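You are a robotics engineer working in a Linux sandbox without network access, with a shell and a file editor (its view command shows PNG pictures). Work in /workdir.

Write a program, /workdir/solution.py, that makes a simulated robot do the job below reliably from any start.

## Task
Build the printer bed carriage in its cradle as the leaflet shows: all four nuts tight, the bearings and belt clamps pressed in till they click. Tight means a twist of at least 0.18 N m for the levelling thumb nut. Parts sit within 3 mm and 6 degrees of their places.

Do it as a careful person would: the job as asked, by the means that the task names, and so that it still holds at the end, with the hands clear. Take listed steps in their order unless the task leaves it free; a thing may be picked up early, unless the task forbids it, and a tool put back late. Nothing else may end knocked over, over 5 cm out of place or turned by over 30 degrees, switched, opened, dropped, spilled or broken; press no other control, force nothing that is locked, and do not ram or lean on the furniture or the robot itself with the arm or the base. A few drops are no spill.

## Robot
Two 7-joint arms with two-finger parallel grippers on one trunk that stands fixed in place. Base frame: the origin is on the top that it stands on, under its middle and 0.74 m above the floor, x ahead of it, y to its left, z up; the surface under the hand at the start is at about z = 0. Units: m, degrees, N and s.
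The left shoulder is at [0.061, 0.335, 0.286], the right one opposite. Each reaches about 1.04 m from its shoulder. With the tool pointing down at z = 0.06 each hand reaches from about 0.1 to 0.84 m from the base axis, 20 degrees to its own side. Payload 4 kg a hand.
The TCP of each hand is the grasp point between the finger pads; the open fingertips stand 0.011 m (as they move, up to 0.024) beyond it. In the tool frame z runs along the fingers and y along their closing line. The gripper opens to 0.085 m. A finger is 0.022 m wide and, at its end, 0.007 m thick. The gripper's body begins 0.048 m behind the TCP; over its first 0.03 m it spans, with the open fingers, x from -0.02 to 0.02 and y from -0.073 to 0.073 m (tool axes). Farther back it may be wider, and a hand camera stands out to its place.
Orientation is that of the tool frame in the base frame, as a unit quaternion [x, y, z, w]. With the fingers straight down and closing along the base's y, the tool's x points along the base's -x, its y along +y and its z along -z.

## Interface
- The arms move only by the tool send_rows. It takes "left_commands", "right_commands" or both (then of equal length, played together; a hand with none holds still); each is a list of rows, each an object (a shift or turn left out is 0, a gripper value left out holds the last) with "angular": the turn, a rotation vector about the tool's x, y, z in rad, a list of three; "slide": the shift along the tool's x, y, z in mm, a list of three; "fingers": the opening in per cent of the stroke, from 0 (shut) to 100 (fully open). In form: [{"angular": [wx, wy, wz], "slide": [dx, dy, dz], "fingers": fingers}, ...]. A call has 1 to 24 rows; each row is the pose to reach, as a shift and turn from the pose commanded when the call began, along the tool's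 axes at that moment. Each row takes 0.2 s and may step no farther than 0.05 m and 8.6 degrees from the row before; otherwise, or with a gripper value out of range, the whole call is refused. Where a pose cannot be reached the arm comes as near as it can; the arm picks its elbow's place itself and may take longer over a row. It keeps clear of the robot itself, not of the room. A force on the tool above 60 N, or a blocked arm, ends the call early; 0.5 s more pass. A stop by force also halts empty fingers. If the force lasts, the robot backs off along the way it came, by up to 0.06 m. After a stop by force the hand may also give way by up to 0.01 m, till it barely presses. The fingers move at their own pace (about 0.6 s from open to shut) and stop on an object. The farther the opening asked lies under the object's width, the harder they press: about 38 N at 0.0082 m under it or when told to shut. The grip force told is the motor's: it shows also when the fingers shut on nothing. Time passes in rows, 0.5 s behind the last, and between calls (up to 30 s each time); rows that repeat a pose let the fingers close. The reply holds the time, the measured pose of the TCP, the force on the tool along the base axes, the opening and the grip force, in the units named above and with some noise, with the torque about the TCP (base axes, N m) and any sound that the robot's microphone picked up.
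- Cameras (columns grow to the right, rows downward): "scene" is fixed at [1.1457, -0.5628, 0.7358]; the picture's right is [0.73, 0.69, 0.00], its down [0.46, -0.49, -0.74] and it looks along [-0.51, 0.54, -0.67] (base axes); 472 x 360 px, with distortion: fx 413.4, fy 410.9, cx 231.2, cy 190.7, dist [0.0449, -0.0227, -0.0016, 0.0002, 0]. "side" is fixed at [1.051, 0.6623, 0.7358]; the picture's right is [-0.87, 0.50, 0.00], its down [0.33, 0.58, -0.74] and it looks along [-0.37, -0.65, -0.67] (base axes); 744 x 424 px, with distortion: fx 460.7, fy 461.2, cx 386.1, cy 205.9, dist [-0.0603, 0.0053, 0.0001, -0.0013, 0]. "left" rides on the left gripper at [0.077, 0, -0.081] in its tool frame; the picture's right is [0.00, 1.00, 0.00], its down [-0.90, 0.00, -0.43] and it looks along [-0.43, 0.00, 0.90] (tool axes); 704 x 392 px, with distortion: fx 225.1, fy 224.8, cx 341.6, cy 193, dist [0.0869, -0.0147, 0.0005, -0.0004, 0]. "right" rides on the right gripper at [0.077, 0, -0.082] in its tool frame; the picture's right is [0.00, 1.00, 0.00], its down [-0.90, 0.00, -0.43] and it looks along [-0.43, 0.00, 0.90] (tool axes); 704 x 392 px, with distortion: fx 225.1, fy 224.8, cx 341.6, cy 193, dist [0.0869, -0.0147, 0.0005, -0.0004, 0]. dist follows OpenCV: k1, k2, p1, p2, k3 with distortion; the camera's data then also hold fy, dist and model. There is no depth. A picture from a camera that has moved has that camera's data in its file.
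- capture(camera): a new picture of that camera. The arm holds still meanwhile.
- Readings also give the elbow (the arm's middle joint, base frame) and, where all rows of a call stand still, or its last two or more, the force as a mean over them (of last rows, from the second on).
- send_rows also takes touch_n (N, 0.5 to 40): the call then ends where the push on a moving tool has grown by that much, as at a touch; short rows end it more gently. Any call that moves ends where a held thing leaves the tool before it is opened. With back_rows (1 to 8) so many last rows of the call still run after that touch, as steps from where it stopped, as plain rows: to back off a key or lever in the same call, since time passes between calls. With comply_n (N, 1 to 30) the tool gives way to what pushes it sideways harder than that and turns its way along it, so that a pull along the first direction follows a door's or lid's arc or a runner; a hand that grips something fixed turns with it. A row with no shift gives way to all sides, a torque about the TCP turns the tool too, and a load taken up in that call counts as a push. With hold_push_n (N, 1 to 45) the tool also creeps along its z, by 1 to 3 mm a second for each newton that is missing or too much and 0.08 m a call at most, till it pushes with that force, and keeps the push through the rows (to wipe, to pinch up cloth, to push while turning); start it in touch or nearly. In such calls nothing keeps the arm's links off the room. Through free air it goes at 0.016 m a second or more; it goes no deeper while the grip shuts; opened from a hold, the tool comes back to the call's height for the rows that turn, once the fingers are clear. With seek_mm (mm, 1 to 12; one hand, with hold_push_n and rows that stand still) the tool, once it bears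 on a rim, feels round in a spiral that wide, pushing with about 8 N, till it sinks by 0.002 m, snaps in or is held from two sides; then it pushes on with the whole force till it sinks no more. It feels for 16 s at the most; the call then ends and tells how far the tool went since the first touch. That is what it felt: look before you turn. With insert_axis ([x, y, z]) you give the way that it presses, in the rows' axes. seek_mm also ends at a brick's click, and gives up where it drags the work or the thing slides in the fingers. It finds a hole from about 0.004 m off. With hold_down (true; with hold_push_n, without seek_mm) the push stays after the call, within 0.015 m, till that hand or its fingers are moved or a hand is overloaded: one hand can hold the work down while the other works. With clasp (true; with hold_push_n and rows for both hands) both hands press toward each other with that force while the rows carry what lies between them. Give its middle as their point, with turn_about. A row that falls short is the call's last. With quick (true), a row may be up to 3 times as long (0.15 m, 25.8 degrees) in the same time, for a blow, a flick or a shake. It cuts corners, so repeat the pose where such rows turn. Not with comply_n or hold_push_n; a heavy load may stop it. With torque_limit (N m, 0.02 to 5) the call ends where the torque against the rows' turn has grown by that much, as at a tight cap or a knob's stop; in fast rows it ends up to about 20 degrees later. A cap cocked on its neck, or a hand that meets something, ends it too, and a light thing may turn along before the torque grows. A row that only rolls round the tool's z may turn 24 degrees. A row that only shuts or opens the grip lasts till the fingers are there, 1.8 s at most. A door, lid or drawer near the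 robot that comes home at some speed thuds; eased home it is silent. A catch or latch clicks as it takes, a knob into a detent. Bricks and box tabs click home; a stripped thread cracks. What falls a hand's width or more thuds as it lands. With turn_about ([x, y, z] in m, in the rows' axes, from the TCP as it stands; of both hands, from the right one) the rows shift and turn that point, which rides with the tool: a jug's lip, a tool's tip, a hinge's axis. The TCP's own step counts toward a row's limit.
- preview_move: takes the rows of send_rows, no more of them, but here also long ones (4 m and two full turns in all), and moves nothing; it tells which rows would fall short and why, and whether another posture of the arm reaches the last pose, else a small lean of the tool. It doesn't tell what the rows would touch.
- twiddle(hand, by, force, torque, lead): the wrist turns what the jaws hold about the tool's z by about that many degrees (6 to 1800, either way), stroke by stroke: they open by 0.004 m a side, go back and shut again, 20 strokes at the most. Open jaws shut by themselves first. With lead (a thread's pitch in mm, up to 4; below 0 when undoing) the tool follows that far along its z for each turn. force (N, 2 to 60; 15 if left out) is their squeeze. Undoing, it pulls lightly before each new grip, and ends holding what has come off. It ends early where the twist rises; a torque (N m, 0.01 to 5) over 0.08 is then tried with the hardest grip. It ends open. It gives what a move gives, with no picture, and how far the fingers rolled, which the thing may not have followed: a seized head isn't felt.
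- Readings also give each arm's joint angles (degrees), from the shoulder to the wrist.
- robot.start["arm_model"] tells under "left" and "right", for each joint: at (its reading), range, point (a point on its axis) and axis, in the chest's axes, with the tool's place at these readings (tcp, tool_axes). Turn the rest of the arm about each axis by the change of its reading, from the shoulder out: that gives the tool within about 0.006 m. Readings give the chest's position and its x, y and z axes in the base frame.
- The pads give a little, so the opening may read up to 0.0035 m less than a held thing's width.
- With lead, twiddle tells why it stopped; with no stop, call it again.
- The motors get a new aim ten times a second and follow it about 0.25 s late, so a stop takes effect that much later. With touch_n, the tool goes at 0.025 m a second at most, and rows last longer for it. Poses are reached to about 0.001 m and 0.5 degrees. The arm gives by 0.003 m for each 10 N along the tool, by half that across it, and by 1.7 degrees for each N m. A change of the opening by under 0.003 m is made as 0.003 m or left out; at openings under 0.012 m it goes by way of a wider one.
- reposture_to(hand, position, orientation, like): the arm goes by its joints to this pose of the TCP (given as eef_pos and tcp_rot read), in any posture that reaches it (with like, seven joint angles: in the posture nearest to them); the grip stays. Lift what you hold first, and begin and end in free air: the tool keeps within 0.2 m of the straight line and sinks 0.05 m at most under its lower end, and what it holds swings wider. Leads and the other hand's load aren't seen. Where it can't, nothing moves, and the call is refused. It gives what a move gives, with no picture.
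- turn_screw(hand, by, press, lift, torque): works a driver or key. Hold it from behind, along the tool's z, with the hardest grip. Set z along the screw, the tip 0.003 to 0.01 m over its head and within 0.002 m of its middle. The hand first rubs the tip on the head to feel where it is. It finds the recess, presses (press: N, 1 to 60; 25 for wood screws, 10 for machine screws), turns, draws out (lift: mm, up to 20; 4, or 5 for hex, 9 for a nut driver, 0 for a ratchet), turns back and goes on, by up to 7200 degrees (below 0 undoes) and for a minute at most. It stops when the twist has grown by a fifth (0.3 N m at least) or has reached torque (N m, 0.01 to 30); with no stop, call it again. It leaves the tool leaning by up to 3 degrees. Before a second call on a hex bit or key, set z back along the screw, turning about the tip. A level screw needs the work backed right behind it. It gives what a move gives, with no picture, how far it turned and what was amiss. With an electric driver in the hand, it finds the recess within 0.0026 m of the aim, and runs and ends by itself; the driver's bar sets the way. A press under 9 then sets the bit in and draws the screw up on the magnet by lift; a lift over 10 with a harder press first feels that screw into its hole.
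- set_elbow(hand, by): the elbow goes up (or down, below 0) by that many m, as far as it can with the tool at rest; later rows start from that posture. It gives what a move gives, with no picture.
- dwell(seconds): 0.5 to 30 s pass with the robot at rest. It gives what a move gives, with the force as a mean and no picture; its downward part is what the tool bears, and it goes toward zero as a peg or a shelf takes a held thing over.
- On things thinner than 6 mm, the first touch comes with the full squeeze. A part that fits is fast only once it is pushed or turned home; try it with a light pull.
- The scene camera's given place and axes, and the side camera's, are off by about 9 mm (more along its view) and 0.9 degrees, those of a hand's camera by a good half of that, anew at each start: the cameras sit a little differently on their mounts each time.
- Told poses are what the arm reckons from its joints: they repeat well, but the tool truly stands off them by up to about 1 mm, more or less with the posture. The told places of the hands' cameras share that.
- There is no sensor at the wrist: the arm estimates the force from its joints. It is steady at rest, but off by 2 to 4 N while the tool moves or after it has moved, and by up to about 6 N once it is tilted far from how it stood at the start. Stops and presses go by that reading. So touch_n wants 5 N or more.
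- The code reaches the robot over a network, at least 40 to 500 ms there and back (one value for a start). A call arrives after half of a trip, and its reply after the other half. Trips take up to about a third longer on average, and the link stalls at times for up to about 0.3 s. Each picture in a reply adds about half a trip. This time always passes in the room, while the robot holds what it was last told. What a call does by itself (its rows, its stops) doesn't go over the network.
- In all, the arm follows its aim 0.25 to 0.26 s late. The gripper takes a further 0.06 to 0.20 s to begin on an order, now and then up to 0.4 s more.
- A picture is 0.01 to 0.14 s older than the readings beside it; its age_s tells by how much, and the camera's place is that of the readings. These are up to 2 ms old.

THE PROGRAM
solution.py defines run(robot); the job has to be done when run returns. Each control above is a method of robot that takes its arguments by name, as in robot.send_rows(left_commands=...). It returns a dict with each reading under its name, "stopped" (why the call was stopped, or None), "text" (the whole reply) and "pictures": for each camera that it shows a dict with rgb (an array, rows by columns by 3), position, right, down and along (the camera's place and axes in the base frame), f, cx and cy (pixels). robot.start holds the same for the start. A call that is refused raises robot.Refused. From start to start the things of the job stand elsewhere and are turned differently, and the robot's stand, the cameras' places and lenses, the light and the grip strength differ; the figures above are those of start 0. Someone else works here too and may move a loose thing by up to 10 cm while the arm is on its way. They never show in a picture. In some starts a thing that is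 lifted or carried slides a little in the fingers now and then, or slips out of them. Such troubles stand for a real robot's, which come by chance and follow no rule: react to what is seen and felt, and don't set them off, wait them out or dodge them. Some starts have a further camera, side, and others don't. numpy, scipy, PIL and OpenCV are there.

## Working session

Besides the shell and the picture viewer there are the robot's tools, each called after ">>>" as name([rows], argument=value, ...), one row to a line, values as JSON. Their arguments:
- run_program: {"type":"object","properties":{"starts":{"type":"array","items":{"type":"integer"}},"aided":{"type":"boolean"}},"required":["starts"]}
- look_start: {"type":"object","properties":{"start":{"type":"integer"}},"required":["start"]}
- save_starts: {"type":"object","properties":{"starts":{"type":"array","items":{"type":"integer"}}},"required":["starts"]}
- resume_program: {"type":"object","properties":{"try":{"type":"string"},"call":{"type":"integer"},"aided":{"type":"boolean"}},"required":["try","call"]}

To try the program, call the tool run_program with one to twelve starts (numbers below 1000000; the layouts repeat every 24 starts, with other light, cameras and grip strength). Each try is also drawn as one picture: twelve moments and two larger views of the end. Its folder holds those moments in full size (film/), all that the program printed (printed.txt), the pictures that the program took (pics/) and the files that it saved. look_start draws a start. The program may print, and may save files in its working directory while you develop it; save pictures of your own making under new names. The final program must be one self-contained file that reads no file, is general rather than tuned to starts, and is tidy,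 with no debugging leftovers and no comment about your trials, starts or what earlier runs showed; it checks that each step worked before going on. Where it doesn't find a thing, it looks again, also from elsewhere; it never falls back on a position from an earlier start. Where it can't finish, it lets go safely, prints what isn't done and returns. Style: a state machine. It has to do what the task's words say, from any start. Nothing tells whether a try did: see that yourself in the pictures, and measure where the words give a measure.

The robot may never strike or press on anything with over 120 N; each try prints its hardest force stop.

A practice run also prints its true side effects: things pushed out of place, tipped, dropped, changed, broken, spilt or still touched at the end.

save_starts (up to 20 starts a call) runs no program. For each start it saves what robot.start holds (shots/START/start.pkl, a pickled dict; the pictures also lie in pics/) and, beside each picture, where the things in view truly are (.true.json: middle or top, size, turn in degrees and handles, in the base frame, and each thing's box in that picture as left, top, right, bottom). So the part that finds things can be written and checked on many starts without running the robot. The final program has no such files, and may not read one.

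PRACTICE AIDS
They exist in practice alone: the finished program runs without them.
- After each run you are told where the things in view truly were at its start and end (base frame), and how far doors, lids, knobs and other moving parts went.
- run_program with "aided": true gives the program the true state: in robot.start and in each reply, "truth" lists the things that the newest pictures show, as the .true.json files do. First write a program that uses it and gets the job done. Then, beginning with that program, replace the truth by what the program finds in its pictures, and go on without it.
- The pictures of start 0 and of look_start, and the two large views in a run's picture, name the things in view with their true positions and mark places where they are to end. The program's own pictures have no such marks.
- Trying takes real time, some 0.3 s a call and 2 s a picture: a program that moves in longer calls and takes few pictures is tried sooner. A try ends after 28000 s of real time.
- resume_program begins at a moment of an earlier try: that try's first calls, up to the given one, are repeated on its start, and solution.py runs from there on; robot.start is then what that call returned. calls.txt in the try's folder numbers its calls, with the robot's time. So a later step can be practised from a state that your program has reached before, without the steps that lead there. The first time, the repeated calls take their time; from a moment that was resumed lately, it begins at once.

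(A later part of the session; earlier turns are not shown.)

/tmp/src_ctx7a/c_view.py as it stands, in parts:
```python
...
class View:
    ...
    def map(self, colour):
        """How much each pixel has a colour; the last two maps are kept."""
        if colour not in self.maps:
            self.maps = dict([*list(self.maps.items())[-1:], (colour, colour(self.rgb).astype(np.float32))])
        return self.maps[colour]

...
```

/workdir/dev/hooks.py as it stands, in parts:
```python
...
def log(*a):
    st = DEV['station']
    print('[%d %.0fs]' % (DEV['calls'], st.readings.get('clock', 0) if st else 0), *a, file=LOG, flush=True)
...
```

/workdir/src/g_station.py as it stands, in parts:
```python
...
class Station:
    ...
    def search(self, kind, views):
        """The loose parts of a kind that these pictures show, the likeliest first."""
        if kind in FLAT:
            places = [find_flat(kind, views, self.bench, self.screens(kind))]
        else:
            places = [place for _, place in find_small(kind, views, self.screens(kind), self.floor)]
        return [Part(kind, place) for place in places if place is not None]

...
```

```bash
cd /workdir && awk '/^\[7[2-9][0-9] |^\[8[0-2][0-9] /' runs/028_start98/log.txt | grep -v -E 'view [0-9]+ ' | cut -c1-200 | sed -n '28,130p'
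```

```text
[750 1566s] send_rows left 23  [424.  480.1  68.1] F [1.  0.9 0.7] T [-0.26  0.03  0.02] w49.9 g0  
[751 1568s] reposture_to left   [423.6 480.6  68.7] F [ 1.  -0.1  0.7] T [-0.05  0.17  0.03] w49.9 g0  
[754 1575s] send_rows left 24  [419.3 432.7  81.7] F [0.4 0.1 0.4] T [-0.13  0.08 -0.21] w49.9 g0  
[755 1580s] send_rows left 21  [452.1 411.7  68.7] F [-1.   1.7  0.7] T [-0.25 -0.16 -0.09] w49.9 g0  
[756 1584s] reposture_to left   [451.8 412.   68.9] F [ 0.4 -0.2  0.5] T [-0.02 -0.02  0.03] w49.9 g0  
[758 1585s] measure thumb nut sup 1.00 n 120 moved (0.0 0.0 0.0 | -0.0 0.0 -0.0) mid [451.75 451.05   6.5 ] yaw -0.8 truth ([0.452, 0.451, 0.007], 102.0, 0)
[758 1585s] INSPECT thumb nut 0.95 tilt 0 level True mid [451.75 451.05   6.5 ] truth ([0.452, 0.451, 0.007], 102.0, 0)
[758 1585s] STATE fit_nut thumb nut
[758 1585s] PLAN thumb nut left w31 lean 0 0 from [451.75 451.05  26.12] to [703.75 154.43  67.62] goal 0 cost 3.1 0.3s
[759 1587s] send_rows left 1  [451.9 411.9  69. ] F [0.3 0.  0.5] T [-0.05 -0.03  0.01] w39.0 g0  
[760 1590s] send_rows left 14  [452.1 450.7  73.1] F [0.7 0.9 0.5] T [-0.29  0.05 -0.05] w39.0 g0  
[761 1592s] reposture_to left   [451.9 450.7  73.3] F [ 1.6 -1.4 -2. ] T [ 0.11  0.17 -0.05] w39.0 g0  
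[763 1593s] measure thumb nut sup 0.93 n 54 moved (-0.3 -0.3 -0.0 | 0.0 -0.0 0.0) mid [451.46 450.72   6.5 ] yaw 74.2 truth ([0.452, 0.451, 0.007], 102.0, 0)
[764 1596s] send_rows left 8 {'touch_n': 12} [451.2 450.8  37.5] F [ 1.5  1.  -0.7] T [-0.29  0.28 -0.06] w39.0 g0  
[765 1598s] send_rows left 6 {'touch_n': 6} [451.8 451.   26.2] F [1.4 1.8 0.3] T [-0.38  0.12  0.05] w39.0 g0  
[766 1598s] send_rows left 1  [451.7 451.   26.1] F [1.2 2.  0.1] T [-0.42  0.11  0.06] w30.4 g40  
[768 1600s] sight thumb nut sup 0.98 n 46 slip (0.4 -0.0 0.0 | 0.1 -0.6 -0.0) true-seat (array([0.32, 0.35, 0.5 ]), 1)
[769 1601s] send_rows left 4  [451.  450.8  46.2] F [ 0.   0.5 -0.4] T [-0.08 -0.04 -0.12] w30.4 g39  
[770 1607s] send_rows left 24  [678.5 244.4  78.7] F [ 0.9  0.4 -0.6] T [-0.2  -0.03 -0.04] w30.4 g39  
[771 1609s] send_rows left 8  [704.1 153.7  85.4] F [ 0.9  1.7 -0.1] T [-0.32  0.14 -0.06] w30.4 g39  
[772 1611s] reposture_to left   [703.8 153.8  86.2] F [1.1 1.2 2.1] T [-0.24  0.06  0.01] w30.4 g40  
[774 1612s] sight thumb nut sup 0.94 n 45 slip (0.4 0.0 -0.2 | 0.1 -0.2 0.0) true-seat (array([-0.56, -0.3 , -0.2 ]), 1)
[775 1618s] send_rows left 24  [703.8 153.1  85.4] F [ 0.3 -0.8  0.1] T [-0.01  0.09 -0.05] w30.4 g40  
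[776 1619s] send_rows left 3  [704.1 154.6  86. ] F [ 0.1  0.5 -0.8] T [-0.26  0.02 -0.02] w30.4 g40  
[777 1621s] reposture_to left   [704.  154.3  85.8] F [ 1.1  0.9 -1. ] T [-0.24  0.1  -0.18] w30.4 g40  
[779 1622s] sight thumb nut sup 1.00 n 48 slip (0.4 0.0 -0.3 | 0.0 -0.2 -0.0) true-seat (array([ 0.46, -0.07,  0.1 ]), 1)
[779 1622s] measure heated bed sup 0.84 n 129 moved (0.7 -0.1 -0.0 | -0.0 0.0 -0.1) mid [640.38  70.19  27.  ] yaw -90.9 truth ([0.64, 0.07, 0.027], 89.0, 0)
[780 1624s] send_rows left 3 {'touch_n': 12} [705. 155.  74.] F [1.  1.1 0.1] T [-0.27 -0.02 -0.1 ] w30.4 g40  
[781 1624s] send_rows left 2  [705.2 154.   74.1] F [0.3 0.8 0.7] T [-0.24  0.11 -0.1 ] w30.4 g40  
[782 1626s] send_rows left 2  [705.1 154.1  73.8] F [ 0.8 -0.5 -1. ] T [-0.07  0.08 -0.07] w30.4 g40  
[783 1628s] send_rows left 6 {'touch_n': 6} [705.2 154.1  69.8] F [0.7 0.6 0.7] T [-0.17  0.1   0.08] w30.4 g40 stopped in row 6 (left hand): the force on the tool changed by as much as was asked; the
[784 1645s] send_rows left 3 {'seek_mm': 3, 'hold_push_n': 8, 'insert_axis': [0.002234690519370453, -0.0017345359716149779, 0.9999959987636177]} [702.9 155.8  67.3] F [-2.5  2.5 10.6] T [-0.33  0.11 -
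[784 1645s] INSERT thumb nut -0.3 off [-1.98  1.46]
[784 1645s] STATE tighten_nut thumb nut
[785 1646s] send_rows left 1  [703.6 155.5  67.5] F [-4.3  3.7 10.2] T [-0.33 -0.04 -0.04] w30.4 g39  
[786 1649s] send_rows left 16  [703.6 155.   66.8] F [-5.4  1.  11. ] T [ 0.03  0.16 -0.03] w30.4 g40  
[787 1651s] send_rows left 1  [703.6 155.   66.8] F [-0.1 -0.7  0.9] T [-0.06  0.01 -0.07] w39.0 g0  
[788 1654s] send_rows left 15  [703.4 154.7  61.1] F [ 0.1 -0.6  1.1] T [-0.05 -0.03 -0.15] w39.0 g0  
[789 1658s] send_rows left 16  [703.5 155.   60.7] F [0.  0.7 1.9] T [ 0.05 -0.11 -0.12] w30.4 g40  
[790 1659s] send_rows left 1  [703.  154.7  58.9] F [1.4 0.1 0. ] T [-0.14  0.15 -0.12] w38.7 g0  
[791 1663s] send_rows left 15  [703.2 154.8  60. ] F [0.2 0.5 1.4] T [-0.18  0.06 -0.09] w38.7 g0  
[792 1667s] send_rows left 16  [703.2 154.6  60.1] F [-0.3  0.5  3.6] T [-0.23 -0.04  0.02] w30.4 g41  
[793 1668s] send_rows left 1  [703.2 154.7  58.8] F [ 0.4 -0.3  0.4] T [-0.05 -0.08  0.02] w39.0 g0  
[794 1672s] send_rows left 15  [703.1 155.5  59.5] F [ 2.2  1.4 -0.5] T [-0.25  0.31  0.  ] w39.0 g0  
[795 1676s] send_rows left 16  [703.5 155.2  60.4] F [ 1.8 -1.1  2.2] T [ 0.03  0.13 -0.06] w30.1 g40  
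[796 1677s] send_rows left 1  [703.1 154.5  58.5] F [-1.6 -0.5 -0.3] T [ 0.03 -0.37 -0.18] w38.7 g0  
[797 1680s] send_rows left 15  [702.7 154.8  59.8] F [0.  0.1 1.1] T [-0.04 -0.1  -0.02] w38.7 g0  
[798 1684s] send_rows left 16  [703.4 154.7  60.4] F [0.6 1.5 3.9] T [-0.38  0.1  -0.14] w30.4 g39  
[799 1685s] send_rows left 1  [702.8 154.7  58.2] F [ 1.2 -0.9 -0.2] T [ 0.    0.19 -0.01] w38.7 g0  
[800 1689s] send_rows left 15  [703.  154.8  59.4] F [0.2 1.5 1.3] T [-0.37 -0.17  0.01] w38.7 g0  
[801 1693s] send_rows left 16  [703.5 155.   60.2] F [-1.4  0.7  4.3] T [-0.17 -0.04 -0.11] w30.4 g40  
[802 1694s] send_rows left 1  [703.3 155.   59.8] F [-0.4  0.5 -0.2] T [-0.13 -0.17 -0.11] w39.0 g0  
[803 1698s] send_rows left 15  [703.4 154.9  59.3] F [1.3 1.7 0.5] T [-0.34  0.16 -0.12] w39.0 g0  
[804 1702s] send_rows left 16  [703.7 155.1  60.2] F [ 3.9 -0.8  3.8] T [-0.1   0.09 -0.08] w30.1 g40  
[805 1703s] send_rows left 1  [703.2 155.2  57.8] F [ 1.7  0.5 -1.7] T [-0.22  0.16 -0.09] w38.7 g0  
[806 1707s] send_rows left 15  [703.3 154.8  59.2] F [0.4 1.8 2.4] T [-0.34  0.23 -0.14] w38.7 g1  
[807 1711s] send_rows left 16  [704.1 155.2  60. ] F [ 3.7 -0.7  5.7] T [ 0.08  0.44 -0.06] w30.4 g39  
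[808 1713s] send_rows left 1  [704.  155.2  59.6] F [ 1.3 -0.4  0.9] T [ 0.    0.15 -0.09] w38.7 g0  
[809 1716s] send_rows left 15  [703.5 154.8  59.3] F [0.  1.1 0.8] T [-0.38 -0.12 -0.16] w38.7 g0  
[810 1720s] send_rows left 16  [704.  154.9  60.1] F [3.9 0.9 3.6] T [-0.21  0.46 -0.08] w30.4 g40  
[811 1722s] send_rows left 1  [703.9 154.9  59.8] F [ 2.7  1.2 -0.7] T [-0.2   0.36 -0.08] w39.0 g0  
[812 1725s] send_rows left 15  [703.5 154.7  59.4] F [0.3 1.1 3.7] T [-0.42  0.24 -0.1 ] w39.0 g0  
[813 1729s] send_rows left 16  [704.1 154.9  60.1] F [ 2.5 -1.6  2.9] T [ 0.08  0.2  -0.11] w30.1 g40  
[814 1731s] send_rows left 1  [704.1 154.9  59.9] F [ 0.9 -1.  -0.9] T [ 0.07  0.09 -0.12] w38.7 g0  
[815 1734s] send_rows left 15  [702.9 153.9  59.2] F [-3.2  0.7  2.5] T [-0.19 -0.11 -0.04] w38.7 g0  
[816 1738s] send_rows left 16  [704.3 155.6  60.2] F [0.1 2.5 5.3] T [-0.23  0.24  0.04] w30.4 g40  
[817 1740s] send_rows left 1  [704.2 155.6  59.9] F [1.2 1.4 0.2] T [-0.26  0.2   0.01] w38.7 g0  
[818 1744s] send_rows left 15  [697.1 148.1  59.5] F [-12.7  -4.1   7.8] T [ 0.04  1.04 -0.12] w42.2 g5  
[819 1745s] send_rows left 16  [702.4 157.6  67. ] F [-2.   3.5  5.4] T [-0.21  0.1   0.02] w0.0 g31 stopped in row 1 (left hand): the held thing left the tool; the commanded pose is now the measured 
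[819 1745s] TIGHTEN left span 120 turns 3.7 twist 4 0 0 12 -13 0 1 3 0 1 3 mean 0 |
[819 1745s] TROUBLE the hand was stopped while it turned a nut
[819 1745s] STATE recover thumb nut
[820 1747s] send_rows left 1  [701.9 157.8  67.4] F [-0.3 -0.5  0.1] T [-0.1   0.04  0.01] w38.7 g0  
[821 1749s] send_rows left 7  [702.4 156.7 111.4] F [-0.1 -0.3 -0.4] T [-0.13 -0.02  0.02] w38.7 g0  
[821 1749s] STATE survey thumb nut
[822 1753s] send_rows left 15  [613.7 370.3 226.4] F [ 1.4  0.2 -0.7] T [-0.19  0.12 -0.09] w38.7 g0  
[825 1757s] send_rows left 11  [433.8 369.2 231.8] F [ 1.8 -0.5  0.1] T [ 0.09  0.17 -0.12] w38.7 g0  
[828 1762s] send_rows left 19  [584.6  69.  226.4] F [0.2 0.8 0.3] T [-0.18  0.06 -0.19] w38.7 g0  
```

```bash
cd /workdir && python3 - <<'E'
import glob,re,numpy as np
def P(l):
    m=re.search(r'\[\s*(-?[\d.]+)\s+(-?[\d.]+)\s+(-?[\d.]+)\s*\] F \[([^\]]*)\]',l); return np.array(list(map(float,m.groups()[:3]))),np.array(list(map(float,m.group(4).split())))
for d in sorted(glob.glob('/workdir/runs/02[03-8]*')):
    try: L=open(d+'/log.txt').read().split('\n')
    except: continue
    for i,l in enumerate(L):
        if "'seek_mm'" in l:
            ax=np.array(eval(re.search(r"'insert_axis': (\[[^\]]*\])",l).group(1))); p,f=P(l)
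            kind=L[i+1].split('INSERT ')[1].split(' off')[0] if 'INSERT' in L[i+1] else '?'
            nxt=[x for x in L[i+1:i+9] if 'send_rows' in x]
            if 'nut' in kind: s=' '.join('%.1f'%(P(x)[0][2]-p[2]) for x in nxt[:5])
            else: s='open %.1f offset %.1f'%(P(nxt[0])[0][2]-p[2],P(nxt[1])[0][2]-p[2]-22-25*ax[2])
            print(d.split('/')[-1],kind.split(' ',1)[1],'F',f,s,'snap' if 'snap' in l else '')
E
```

```text
020_start2 bearing 1.7 F [1.3 2.4 0.1] open -0.1 offset 0.4 
020_start3 spring 19.7 F [1.7 1.8 1.5] open 34.9 offset -58.8 
020_start8 nut -0.6 F [-1.4 -0.7  1.5] -0.1 -0.2 -1.2 -0.5 -0.5 
020_start8 clamp 1.5 F [ 0.4 -2.8 -0.3] open -0.2 offset -0.3 
023_start11 spring -0.1 F [ 2.1 -0.5  3. ] open -0.2 offset -0.3 
023_start12 nut -0.6 F [ 1.3 -1.  -0.2] 0.0 -0.3 -1.6 -0.2 -0.8 
023_start13 clamp 0.9 F [-1.6  1.   1. ] open -0.2 offset -0.4 
023_start18 nut -0.6 F [ 0.4  0.  -0.8] 0.0 -0.4 -1.7 -0.8 -0.5 
023_start18 clamp -0.1 F [ 0.4 -0.2 -0.7] open -0.2 offset 0.6 snap
025_start19 spring 0.4 F [4.4 3.6 8.5] open -0.4 offset -8.0 
025_start31 spring 0.3 F [-3.2 -0.2  2. ] open 0.0 offset -0.1 
025_start31 spring -0.1 F [-1.2  0.7  4.6] open 0.0 offset 0.1 
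025_start31 spring -0.3 F [-2.   0.6  2.5] open 0.0 offset 0.2 
026_start27 nut -0.4 F [0.4 0.1 0.9] 0.0 0.2 -1.9 -0.9 0.2 
026_start55 nut -4.6 F [-0.5  0.6  2.7] 0.0 -0.2 -0.3 -0.1 -0.3 
026_start57 clamp 1.1 F [ 0.2 -1.3  0.5] open -0.2 offset 0.0 
026_start57 clamp -0.1 F [ 1.1 -0.5  1. ] open -0.3 offset 0.8 snap
027_start66 nut 0.3 F [-1.6  0.2 -1.2] 0.4 0.3 -1.1 0.5 0.2 
027_start66 clamp 1.4 F [ 0.4 -1.   2.6] open -0.5 offset -0.7 
027_start71 nut 0.1 F [-2.7 -0.5  0.3] 0.0 -0.5 -1.5 -0.7 -1.1 
027_start71 nut 0.1 F [-2.2 -0.3 -0.2] -0.2 -0.5 -0.6 -0.6 -0.8 
027_start71 clamp 1.9 F [-0.6  0.7 -1. ] open -0.2 offset -0.7 
027_start73 clamp 0.5 F [2.4 0.  0.3] open -0.3 offset -0.0 
027_start79 clamp 3.2 F [ 0.8  2.1 -0.5] open 0.0 offset -0.3 
027_start81 clamp 1.1 F [ 0.3 -0.5  1.3] open -0.1 offset 0.3 
028_start106 clamp 8.2 F [ 4.7 -1.9  6.4] open 28.5 offset -17.7 
028_start107 nut -0.9 F [-0.2  1.2 -0.3] 0.0 -0.2 -1.2 -0.3 -0.4 
028_start107 nut 0.1 F [-0.7  1.2  0.4] 0.0 -0.3 -1.5 -1.1 -1.2 
028_start98 nut -0.3 F [-2.5  2.5 10.6] 0.2 -0.5 -0.5 -6.2 -6.6 
```

```bash
cd /workdir && grep -E 'PLAN|TROUBLE|INSPECT|INSERT|measure|sight' runs/028_start96/log.txt | tail -32 | cut -c1-200; grep -B8 'fingers missed' runs/028_start96/log.txt | grep -E ' g[1-9]' | cut -c1-150;  tail -5 runs/028_start96/log.txt | cut -c1-200
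```

```text
[1386 2912s] measure carriage plate sup 0.88 n 380 moved (0.2 -0.1 0.0 | -0.0 -0.0 0.1) mid [689.75  70.16  42.  ] yaw -90.5 truth ([0.691, 0.07, 0.042], -91.0, 0)
[1388 2916s] INSERT belt clamp 1.1 off [ 0.21 -0.18]
[1410 2964s] measure belt clamp sup 0.82 n 64 moved (0.0 0.0 -0.0 | 0.0 0.0 0.6) mid [461.54 -17.92  10.  ] yaw 124.2 truth ([0.461, -0.017, 0.01], 124.0, 180)
[1410 2964s] INSPECT belt clamp 0.92 tilt 0 level True mid [461.54 -17.92  10.  ] truth ([0.461, -0.017, 0.01], 124.0, 180)
[1410 2964s] PLAN belt clamp left w16 lean 7 8 from [460.66 -16.63  38.25] to [689.56  48.73  75.25] goal 0 cost 1.5 0.5s
[1419 2988s] measure belt clamp sup 0.84 n 31 moved (0.3 -0.5 -0.0 | 0.0 0.0 0.9) mid [461.84 -18.37  10.  ] yaw -54.9 truth ([0.461, -0.017, 0.01], 124.0, 180)
[1427 2999s] TROUBLE the fingers missed the belt clamp
[1458 3066s] measure belt clamp sup 0.86 n 67 moved (0.0 -0.0 -0.0 | 0.0 0.0 -1.0) mid [461.63 -17.59  10.  ] yaw 124.8 truth None
[1458 3066s] INSPECT belt clamp 0.92 tilt 0 level True mid [461.63 -17.59  10.  ] truth None
[1458 3066s] PLAN belt clamp left w18 lean 15 15 from [459.04 -19.39  38.98] to [686.4   47.19  75.98] goal 0 cost 1.5 0.4s
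[1466 3088s] measure belt clamp sup 0.56 n 24 moved (0.8 1.3 -0.0 | -0.0 0.0 0.2) mid [462.4  -16.27  10.  ] yaw -55.0 truth None
[1471 3096s] TROUBLE the fingers missed the belt clamp
[1503 3165s] measure belt clamp sup 0.86 n 67 moved (0.1 -0.1 -0.0 | 0.0 0.0 -1.0) mid [461.86 -18.33  10.  ] yaw 124.8 truth None
[1503 3165s] INSPECT belt clamp 0.92 tilt 0 level True mid [461.86 -18.33  10.  ] truth None
[1503 3165s] PLAN belt clamp left w16 lean -8 -8 from [462.75 -19.61  38.25] to [689.56  48.73  75.25] goal 0 cost 1.5 0.6s
[1512 3189s] measure belt clamp sup 0.72 n 28 moved (0.7 -1.0 -0.0 | 0.0 0.0 3.0) mid [462.52 -19.36  10.  ] yaw -52.2 truth None
[1519 3199s] TROUBLE the fingers missed the belt clamp
[1550 3267s] measure belt clamp sup 0.85 n 66 moved (0.0 -0.0 -0.0 | 0.0 0.0 0.8) mid [461.84 -18.48  10.  ] yaw 128.5 truth None
[1550 3267s] INSPECT belt clamp 0.92 tilt 0 level True mid [461.84 -18.48  10.  ] truth None
[1550 3267s] PLAN belt clamp left w16 lean -15 -15 from [463.81 -20.95  39.04] to [689.57  50.32  76.04] goal 0 cost 1.7 0.5s
[1559 3291s] measure belt clamp sup 0.64 n 27 moved (1.0 -1.0 0.0 | -0.0 -0.0 -1.6) mid [462.85 -19.46  10.  ] yaw -53.1 truth None
[1567 3301s] TROUBLE the fingers missed the belt clamp
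[1597 3370s] measure belt clamp sup 0.81 n 63 moved (-0.0 0.0 -0.0 | 0.0 0.0 0.7) mid [462.45 -17.76  10.  ] yaw 127.6 truth None
[1597 3370s] INSPECT belt clamp 0.92 tilt 0 level True mid [462.45 -17.76  10.  ] truth None
[1597 3370s] PLAN belt clamp left w18 lean 23 22 from [458.66 -20.68  39.31] to [684.76  47.2   76.31] goal 0 cost 1.7 0.5s
[1605 3393s] measure belt clamp sup 0.72 n 26 moved (0.5 1.7 -0.0 | -0.0 0.0 1.8) mid [462.99 -16.03  10.  ] yaw -50.6 truth None
[1613 3403s] TROUBLE the fingers missed the belt clamp
[1644 3471s] measure belt clamp sup 0.77 n 60 moved (0.0 0.0 -0.0 | 0.0 0.0 0.8) mid [462.34 -18.86  10.  ] yaw 128.6 truth None
[1644 3471s] INSPECT belt clamp 0.92 tilt 0 level True mid [462.34 -18.86  10.  ] truth None
[1644 3471s] PLAN belt clamp right w16 lean 22 22 from [459.34 -15.1   39.37] to [689.5   42.35  76.37] goal 0 cost 1.9 0.5s
[1650 3489s] measure belt clamp sup 0.71 n 25 moved (0.2 -0.0 -0.0 | 0.0 0.0 2.4) mid [462.53 -18.9   10.  ] yaw -49.0 truth None
[1658 3500s] TROUBLE the fingers missed the belt clamp
[1426 2998s] send_rows left 1  [460.8 -16.6  38.3] F [0.2 0.4 1.1] T [-0.19  0.19  0.01] w11.9 g38  
[1470 3095s] send_rows left 1  [459.6 -18.1  39.2] F [-0.5 -0.9  1.6] T [-0.06  0.08  0.1 ] w13.9 g38  
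[1518 3198s] send_rows left 1  [463.4 -20.4  38.1] F [-0.6  0.4  0.3] T [-0.19 -0.05  0.32] w11.9 g38  
[1566 3300s] send_rows left 1  [465.4 -22.   39.2] F [-0.5  0.7  1.4] T [-0.26  0.01  0.25] w11.9 g38  
[1612 3402s] send_rows left 1  [459.2 -19.5  39.6] F [-0.2 -1.6  1.6] T [0.04 0.04 0.14] w13.9 g38  
[1657 3499s] send_rows right 1  [459.2 -15.5  39.6] F [ 1.3  0.5 -0.7] T [-0.12  0.15 -0.06] w11.9 g38  
[1659 3501s] send_rows right 1  [459.2 -15.2  39.1] F [ 1.2  0.  -1. ] T [-0.03  0.09 -0.01] w31.9 g0  
[1660 3503s] send_rows right 7  [452.9  -7.2  84.3] F [ 1.6 -1.   0.3] T [ 0.26  0.14 -0.1 ] w31.9 g0  
[1661 3508s] send_rows right 24  [ 476.2 -457.4  269.1] F [ 0.5  0.  -2. ] T [0.04 0.2  0.08] w31.9 g0  
[1662 3511s] send_rows right 9  [ 386.5 -559.3  330.2] F [ 0.8 -0.3 -1.2] T [0.16 0.23 0.07] w31.9 g0  
[1662 3511s] END rss 241 cpu 113
```

```bash
cd /workdir && awk '/^\[14[1-9][0-9] |^\[15[0-6][0-9] /' runs/028_start106/log.txt | grep -E 'PLAN|TROUBLE|INSPECT|INSERT|measure|sight|seek|heard|TRUE' | cut -c1-330
```

```text
[1414 2945s] sight belt clamp sup 0.94 n 31 slip (0.4 0.0 -0.6 | -0.1 -0.3 0.0) true-seat (array([-0.91, -0.02, -0.05]), 90)
[1417 2951s] TROUBLE injected drop
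[1438 2992s] TRUE  bea(646,-80,48/1) bea(734,-80,48/0) bed(690,-79,27/0) car(260,320,45/0) car(260,560,45/0) cla(438,41,8/90) cla(464,266,10/180) lea(294,-149,133/0) nut(627,-164,43/0) nut(627,6,43/0) nut(753,-164,43/0) nut(753,6,43/0) pla(690,-80,42/0) res(505,-295,6/0) spr(627,-164,23/0) spr(627,6,23/0) spr(752,-165,23/0) spr(
[1450 3028s] measure belt clamp sup 0.45 n 40 moved (-0.0 0.0 -0.0 | 0.0 0.0 0.4) mid [464.79 265.59  10.  ] yaw 96.4 truth ([0.464, 0.266, 0.01], -83.0, 180)
[1450 3028s] INSPECT belt clamp 0.92 tilt 0 level True mid [464.79 265.59  10.  ] truth ([0.464, 0.266, 0.01], -83.0, 180)
[1450 3028s] PLAN belt clamp right w16 lean 15 15 from [465.14 262.45  39.04] to [ 689.91 -106.36   76.04] goal 0 cost 1.5 0.4s
[1457 3050s] measure belt clamp sup 0.77 n 33 moved (0.3 1.0 -0.0 | 0.0 -0.0 1.2) mid [465.05 266.59  10.  ] yaw 97.6 truth ([0.464, 0.266, 0.01], -83.0, 180)
[1466 3061s] sight belt clamp sup 1.00 n 12 slip (1.3 0.0 1.8 | 0.0 -1.9 -0.1) true-seat (array([-0.41, -0.58,  0.01]), 180)
[1470 3069s] sight belt clamp sup 0.50 n 6 slip (-0.1 0.0 -0.0 | 0.0 -0.5 -0.0) true-seat (array([-0.39,  0.13, -0.1 ]), 179)
[1470 3069s] measure carriage plate sup 0.92 n 431 moved (0.9 0.2 0.0 | 0.0 0.0 0.0) mid [690.94 -80.03  42.01] yaw -90.2 truth ([0.69, -0.08, 0.042], -90.0, 0)
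[1477 3086s] send_rows right 3 {'seek_mm': 3, 'hold_push_n': 8, 'insert_axis': [-0.2580371539572608, 0.00036809865043851975, 0.9661349241596751]} [ 689.4 -114.4   84.3] F [ 4.7 -1.9  6.4] T [0.29 0.15 0.29] w12.0 g27  {'the right tool went since the first touch': [-0.0021, -0.0082, -0.0006]}
[1477 3086s] INSERT belt clamp 8.2 off [-0.89 -7.88]
[1477 3086s] TROUBLE the belt clamp does not go in
[1501 3138s] TRUE  bea(647,-80,48/1) bea(735,-81,48/0) bed(691,-80,27/0) car(260,320,45/0) car(260,560,45/0) cla(438,41,8/90) cla(685,-110,56/180) lea(294,-149,133/0) nut(628,-165,43/0) nut(628,5,43/0) nut(754,-165,43/0) nut(754,5,43/0) pla(691,-81,42/0) res(505,-295,6/0) spr(627,5,23/0) spr(628,-165,23/0) spr(753,-166,23/0) spr
[1514 3174s] measure belt clamp sup 0.85 n 80 moved (0.1 -0.1 0.0 | -0.0 0.0 0.7) mid [437.9   40.45   8.  ] yaw 121.6 truth ([0.438, 0.041, 0.008], 122.0, 90)
[1514 3174s] INSPECT belt clamp 0.90 tilt 90 level True mid [437.9   40.45   8.  ] truth ([0.438, 0.041, 0.008], 122.0, 90)
[1514 3174s] PLAN belt clamp left w18 lean 60 -30 from [453.81  50.25  23.76] to [ 495.66 -105.73   28.69] goal None cost 5.2 1.2s
[1520 3192s] measure belt clamp sup 0.91 n 43 moved (-0.0 -0.1 -0.0 | -0.0 0.0 0.3) mid [437.83  40.37   8.  ] yaw 121.9 truth ([0.438, 0.041, 0.008], 122.0, 90)
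[1528 3202s] sight belt clamp sup 0.88 n 29 slip (-1.7 -0.0 0.2 | -0.1 2.0 0.1) true-seat (array([ 0.29,  0.45, -0.01]), 90)
[1534 3219s] sight belt clamp sup 0.97 n 31 slip (0.8 0.1 -0.0 | -0.2 -1.0 0.0) true-seat (array([ 0.37,  1.65, -0.97]), 0)
[1542 3231s] PLAN belt clamp right w18 lean 0 0 from [ 490.27 -120.53   36.96] to [ 690.87 -103.03   73.97] goal 0 cost 1.4 0.5s
[1551 3254s] measure belt clamp sup 0.97 n 39 moved (1.0 1.0 -0.0 | -0.0 0.0 -0.7) mid [ 491.29 -119.49   10.  ] yaw -20.7 truth ([0.491, -0.119, 0.01], -20.0, 0)
[1556 3260s] sight belt clamp sup 1.00 n 24 slip (0.6 0.0 1.6 | -0.1 -3.9 0.0) true-seat (array([-0.64,  0.59, -0.1 ]), 0)
[1558 3266s] TROUBLE the right arm did not arrive: it fell short
[1562 3273s] sight belt clamp sup 1.00 n 23 slip (-0.0 0.0 0.4 | -0.1 -0.6 -0.0) true-seat (array([-0.5 ,  0.62, -0.1 ]), 0)
```

```bash
cd /workdir && wc -l src/*.py && ls dev runs | head -150
```

```text
  152 src/a_geometry.py
  104 src/b_robot.py
  109 src/c_view.py
  167 src/d_fit.py
  209 src/e_parts.py
  156 src/ee_find.py
  177 src/f_arm.py
  237 src/g_station.py
  111 src/h_plan.py
  185 src/i_handle.py
  255 src/j_job.py
 1862 total
dev:
all.sh
build.py
calib0.py
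cam.py
col.py
colplot.py
colstat.pkl
colstat.py
crad.py
cradles.pkl
drops.py
edge.py
hooks.py
kin.py
lib0.py
lib1.py
load.py
m1.py
m2.py
meas.py
mkstate.py
mont.py
nat.py
plot.py
reg.sh
sil.py
slips.py
sub.py
sum.py
sv.py
t_b.py
t_cal.py
t_cl.py
t_clamp.py
t_clamp2.py
t_crop.py
t_false.py
t_find.py
t_flat.py
t_insp.py
t_lens.py
t_m.py
t_nut.py
t_plan.py
t_reg.py
t_route.py
t_sim.py
t_spr.py
t_start.py
t_swing.py
t_v.py
t_yel.py
truth.py
tv.py
x_base.py
x_drop.py
x_dropA.py
x_dropB.py
x_dropC.py
x_first.py
x_job.py
x_loc.py
x_nut.py
x_nut2.py
x_nut3.py
x_nut4.py
x_off.py
x_press.py
x_step.py
x_survey.py
xl.npy
xr.npy

runs:
003_start7
004_start0
005_start0
006_start0
007_start0
007_start7
008_start1
008_start10
008_start12
008_start15
008_start19
008_start21
008_start22
008_start5
008_start6
008_start9
009_start0
010_start0
011_start0
012_start0
013_start0
014_start0
015_start0
016_start0
017_start0
018_start0
019_start0
020_start1
020_start2
020_start3
020_start4
020_start5
020_start6
020_start7
020_start8
021_start5
022_start5
023_start10
023_start11
023_start12
023_start13
023_start14
023_start15
023_start16
023_start17
023_start18
023_start9
025_start19
025_start20
025_start21
025_start22
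025_start23
025_start24
025_start31
025_start33
026_start25
026_start27
026_start29
026_start37
026_start39
026_start42
026_start46
026_start55
026_start57
026_start58
027_start65
027_start66
027_start68
027_start70
027_start71
027_start73
027_start76
027_start79
027_start80
027_start81
```

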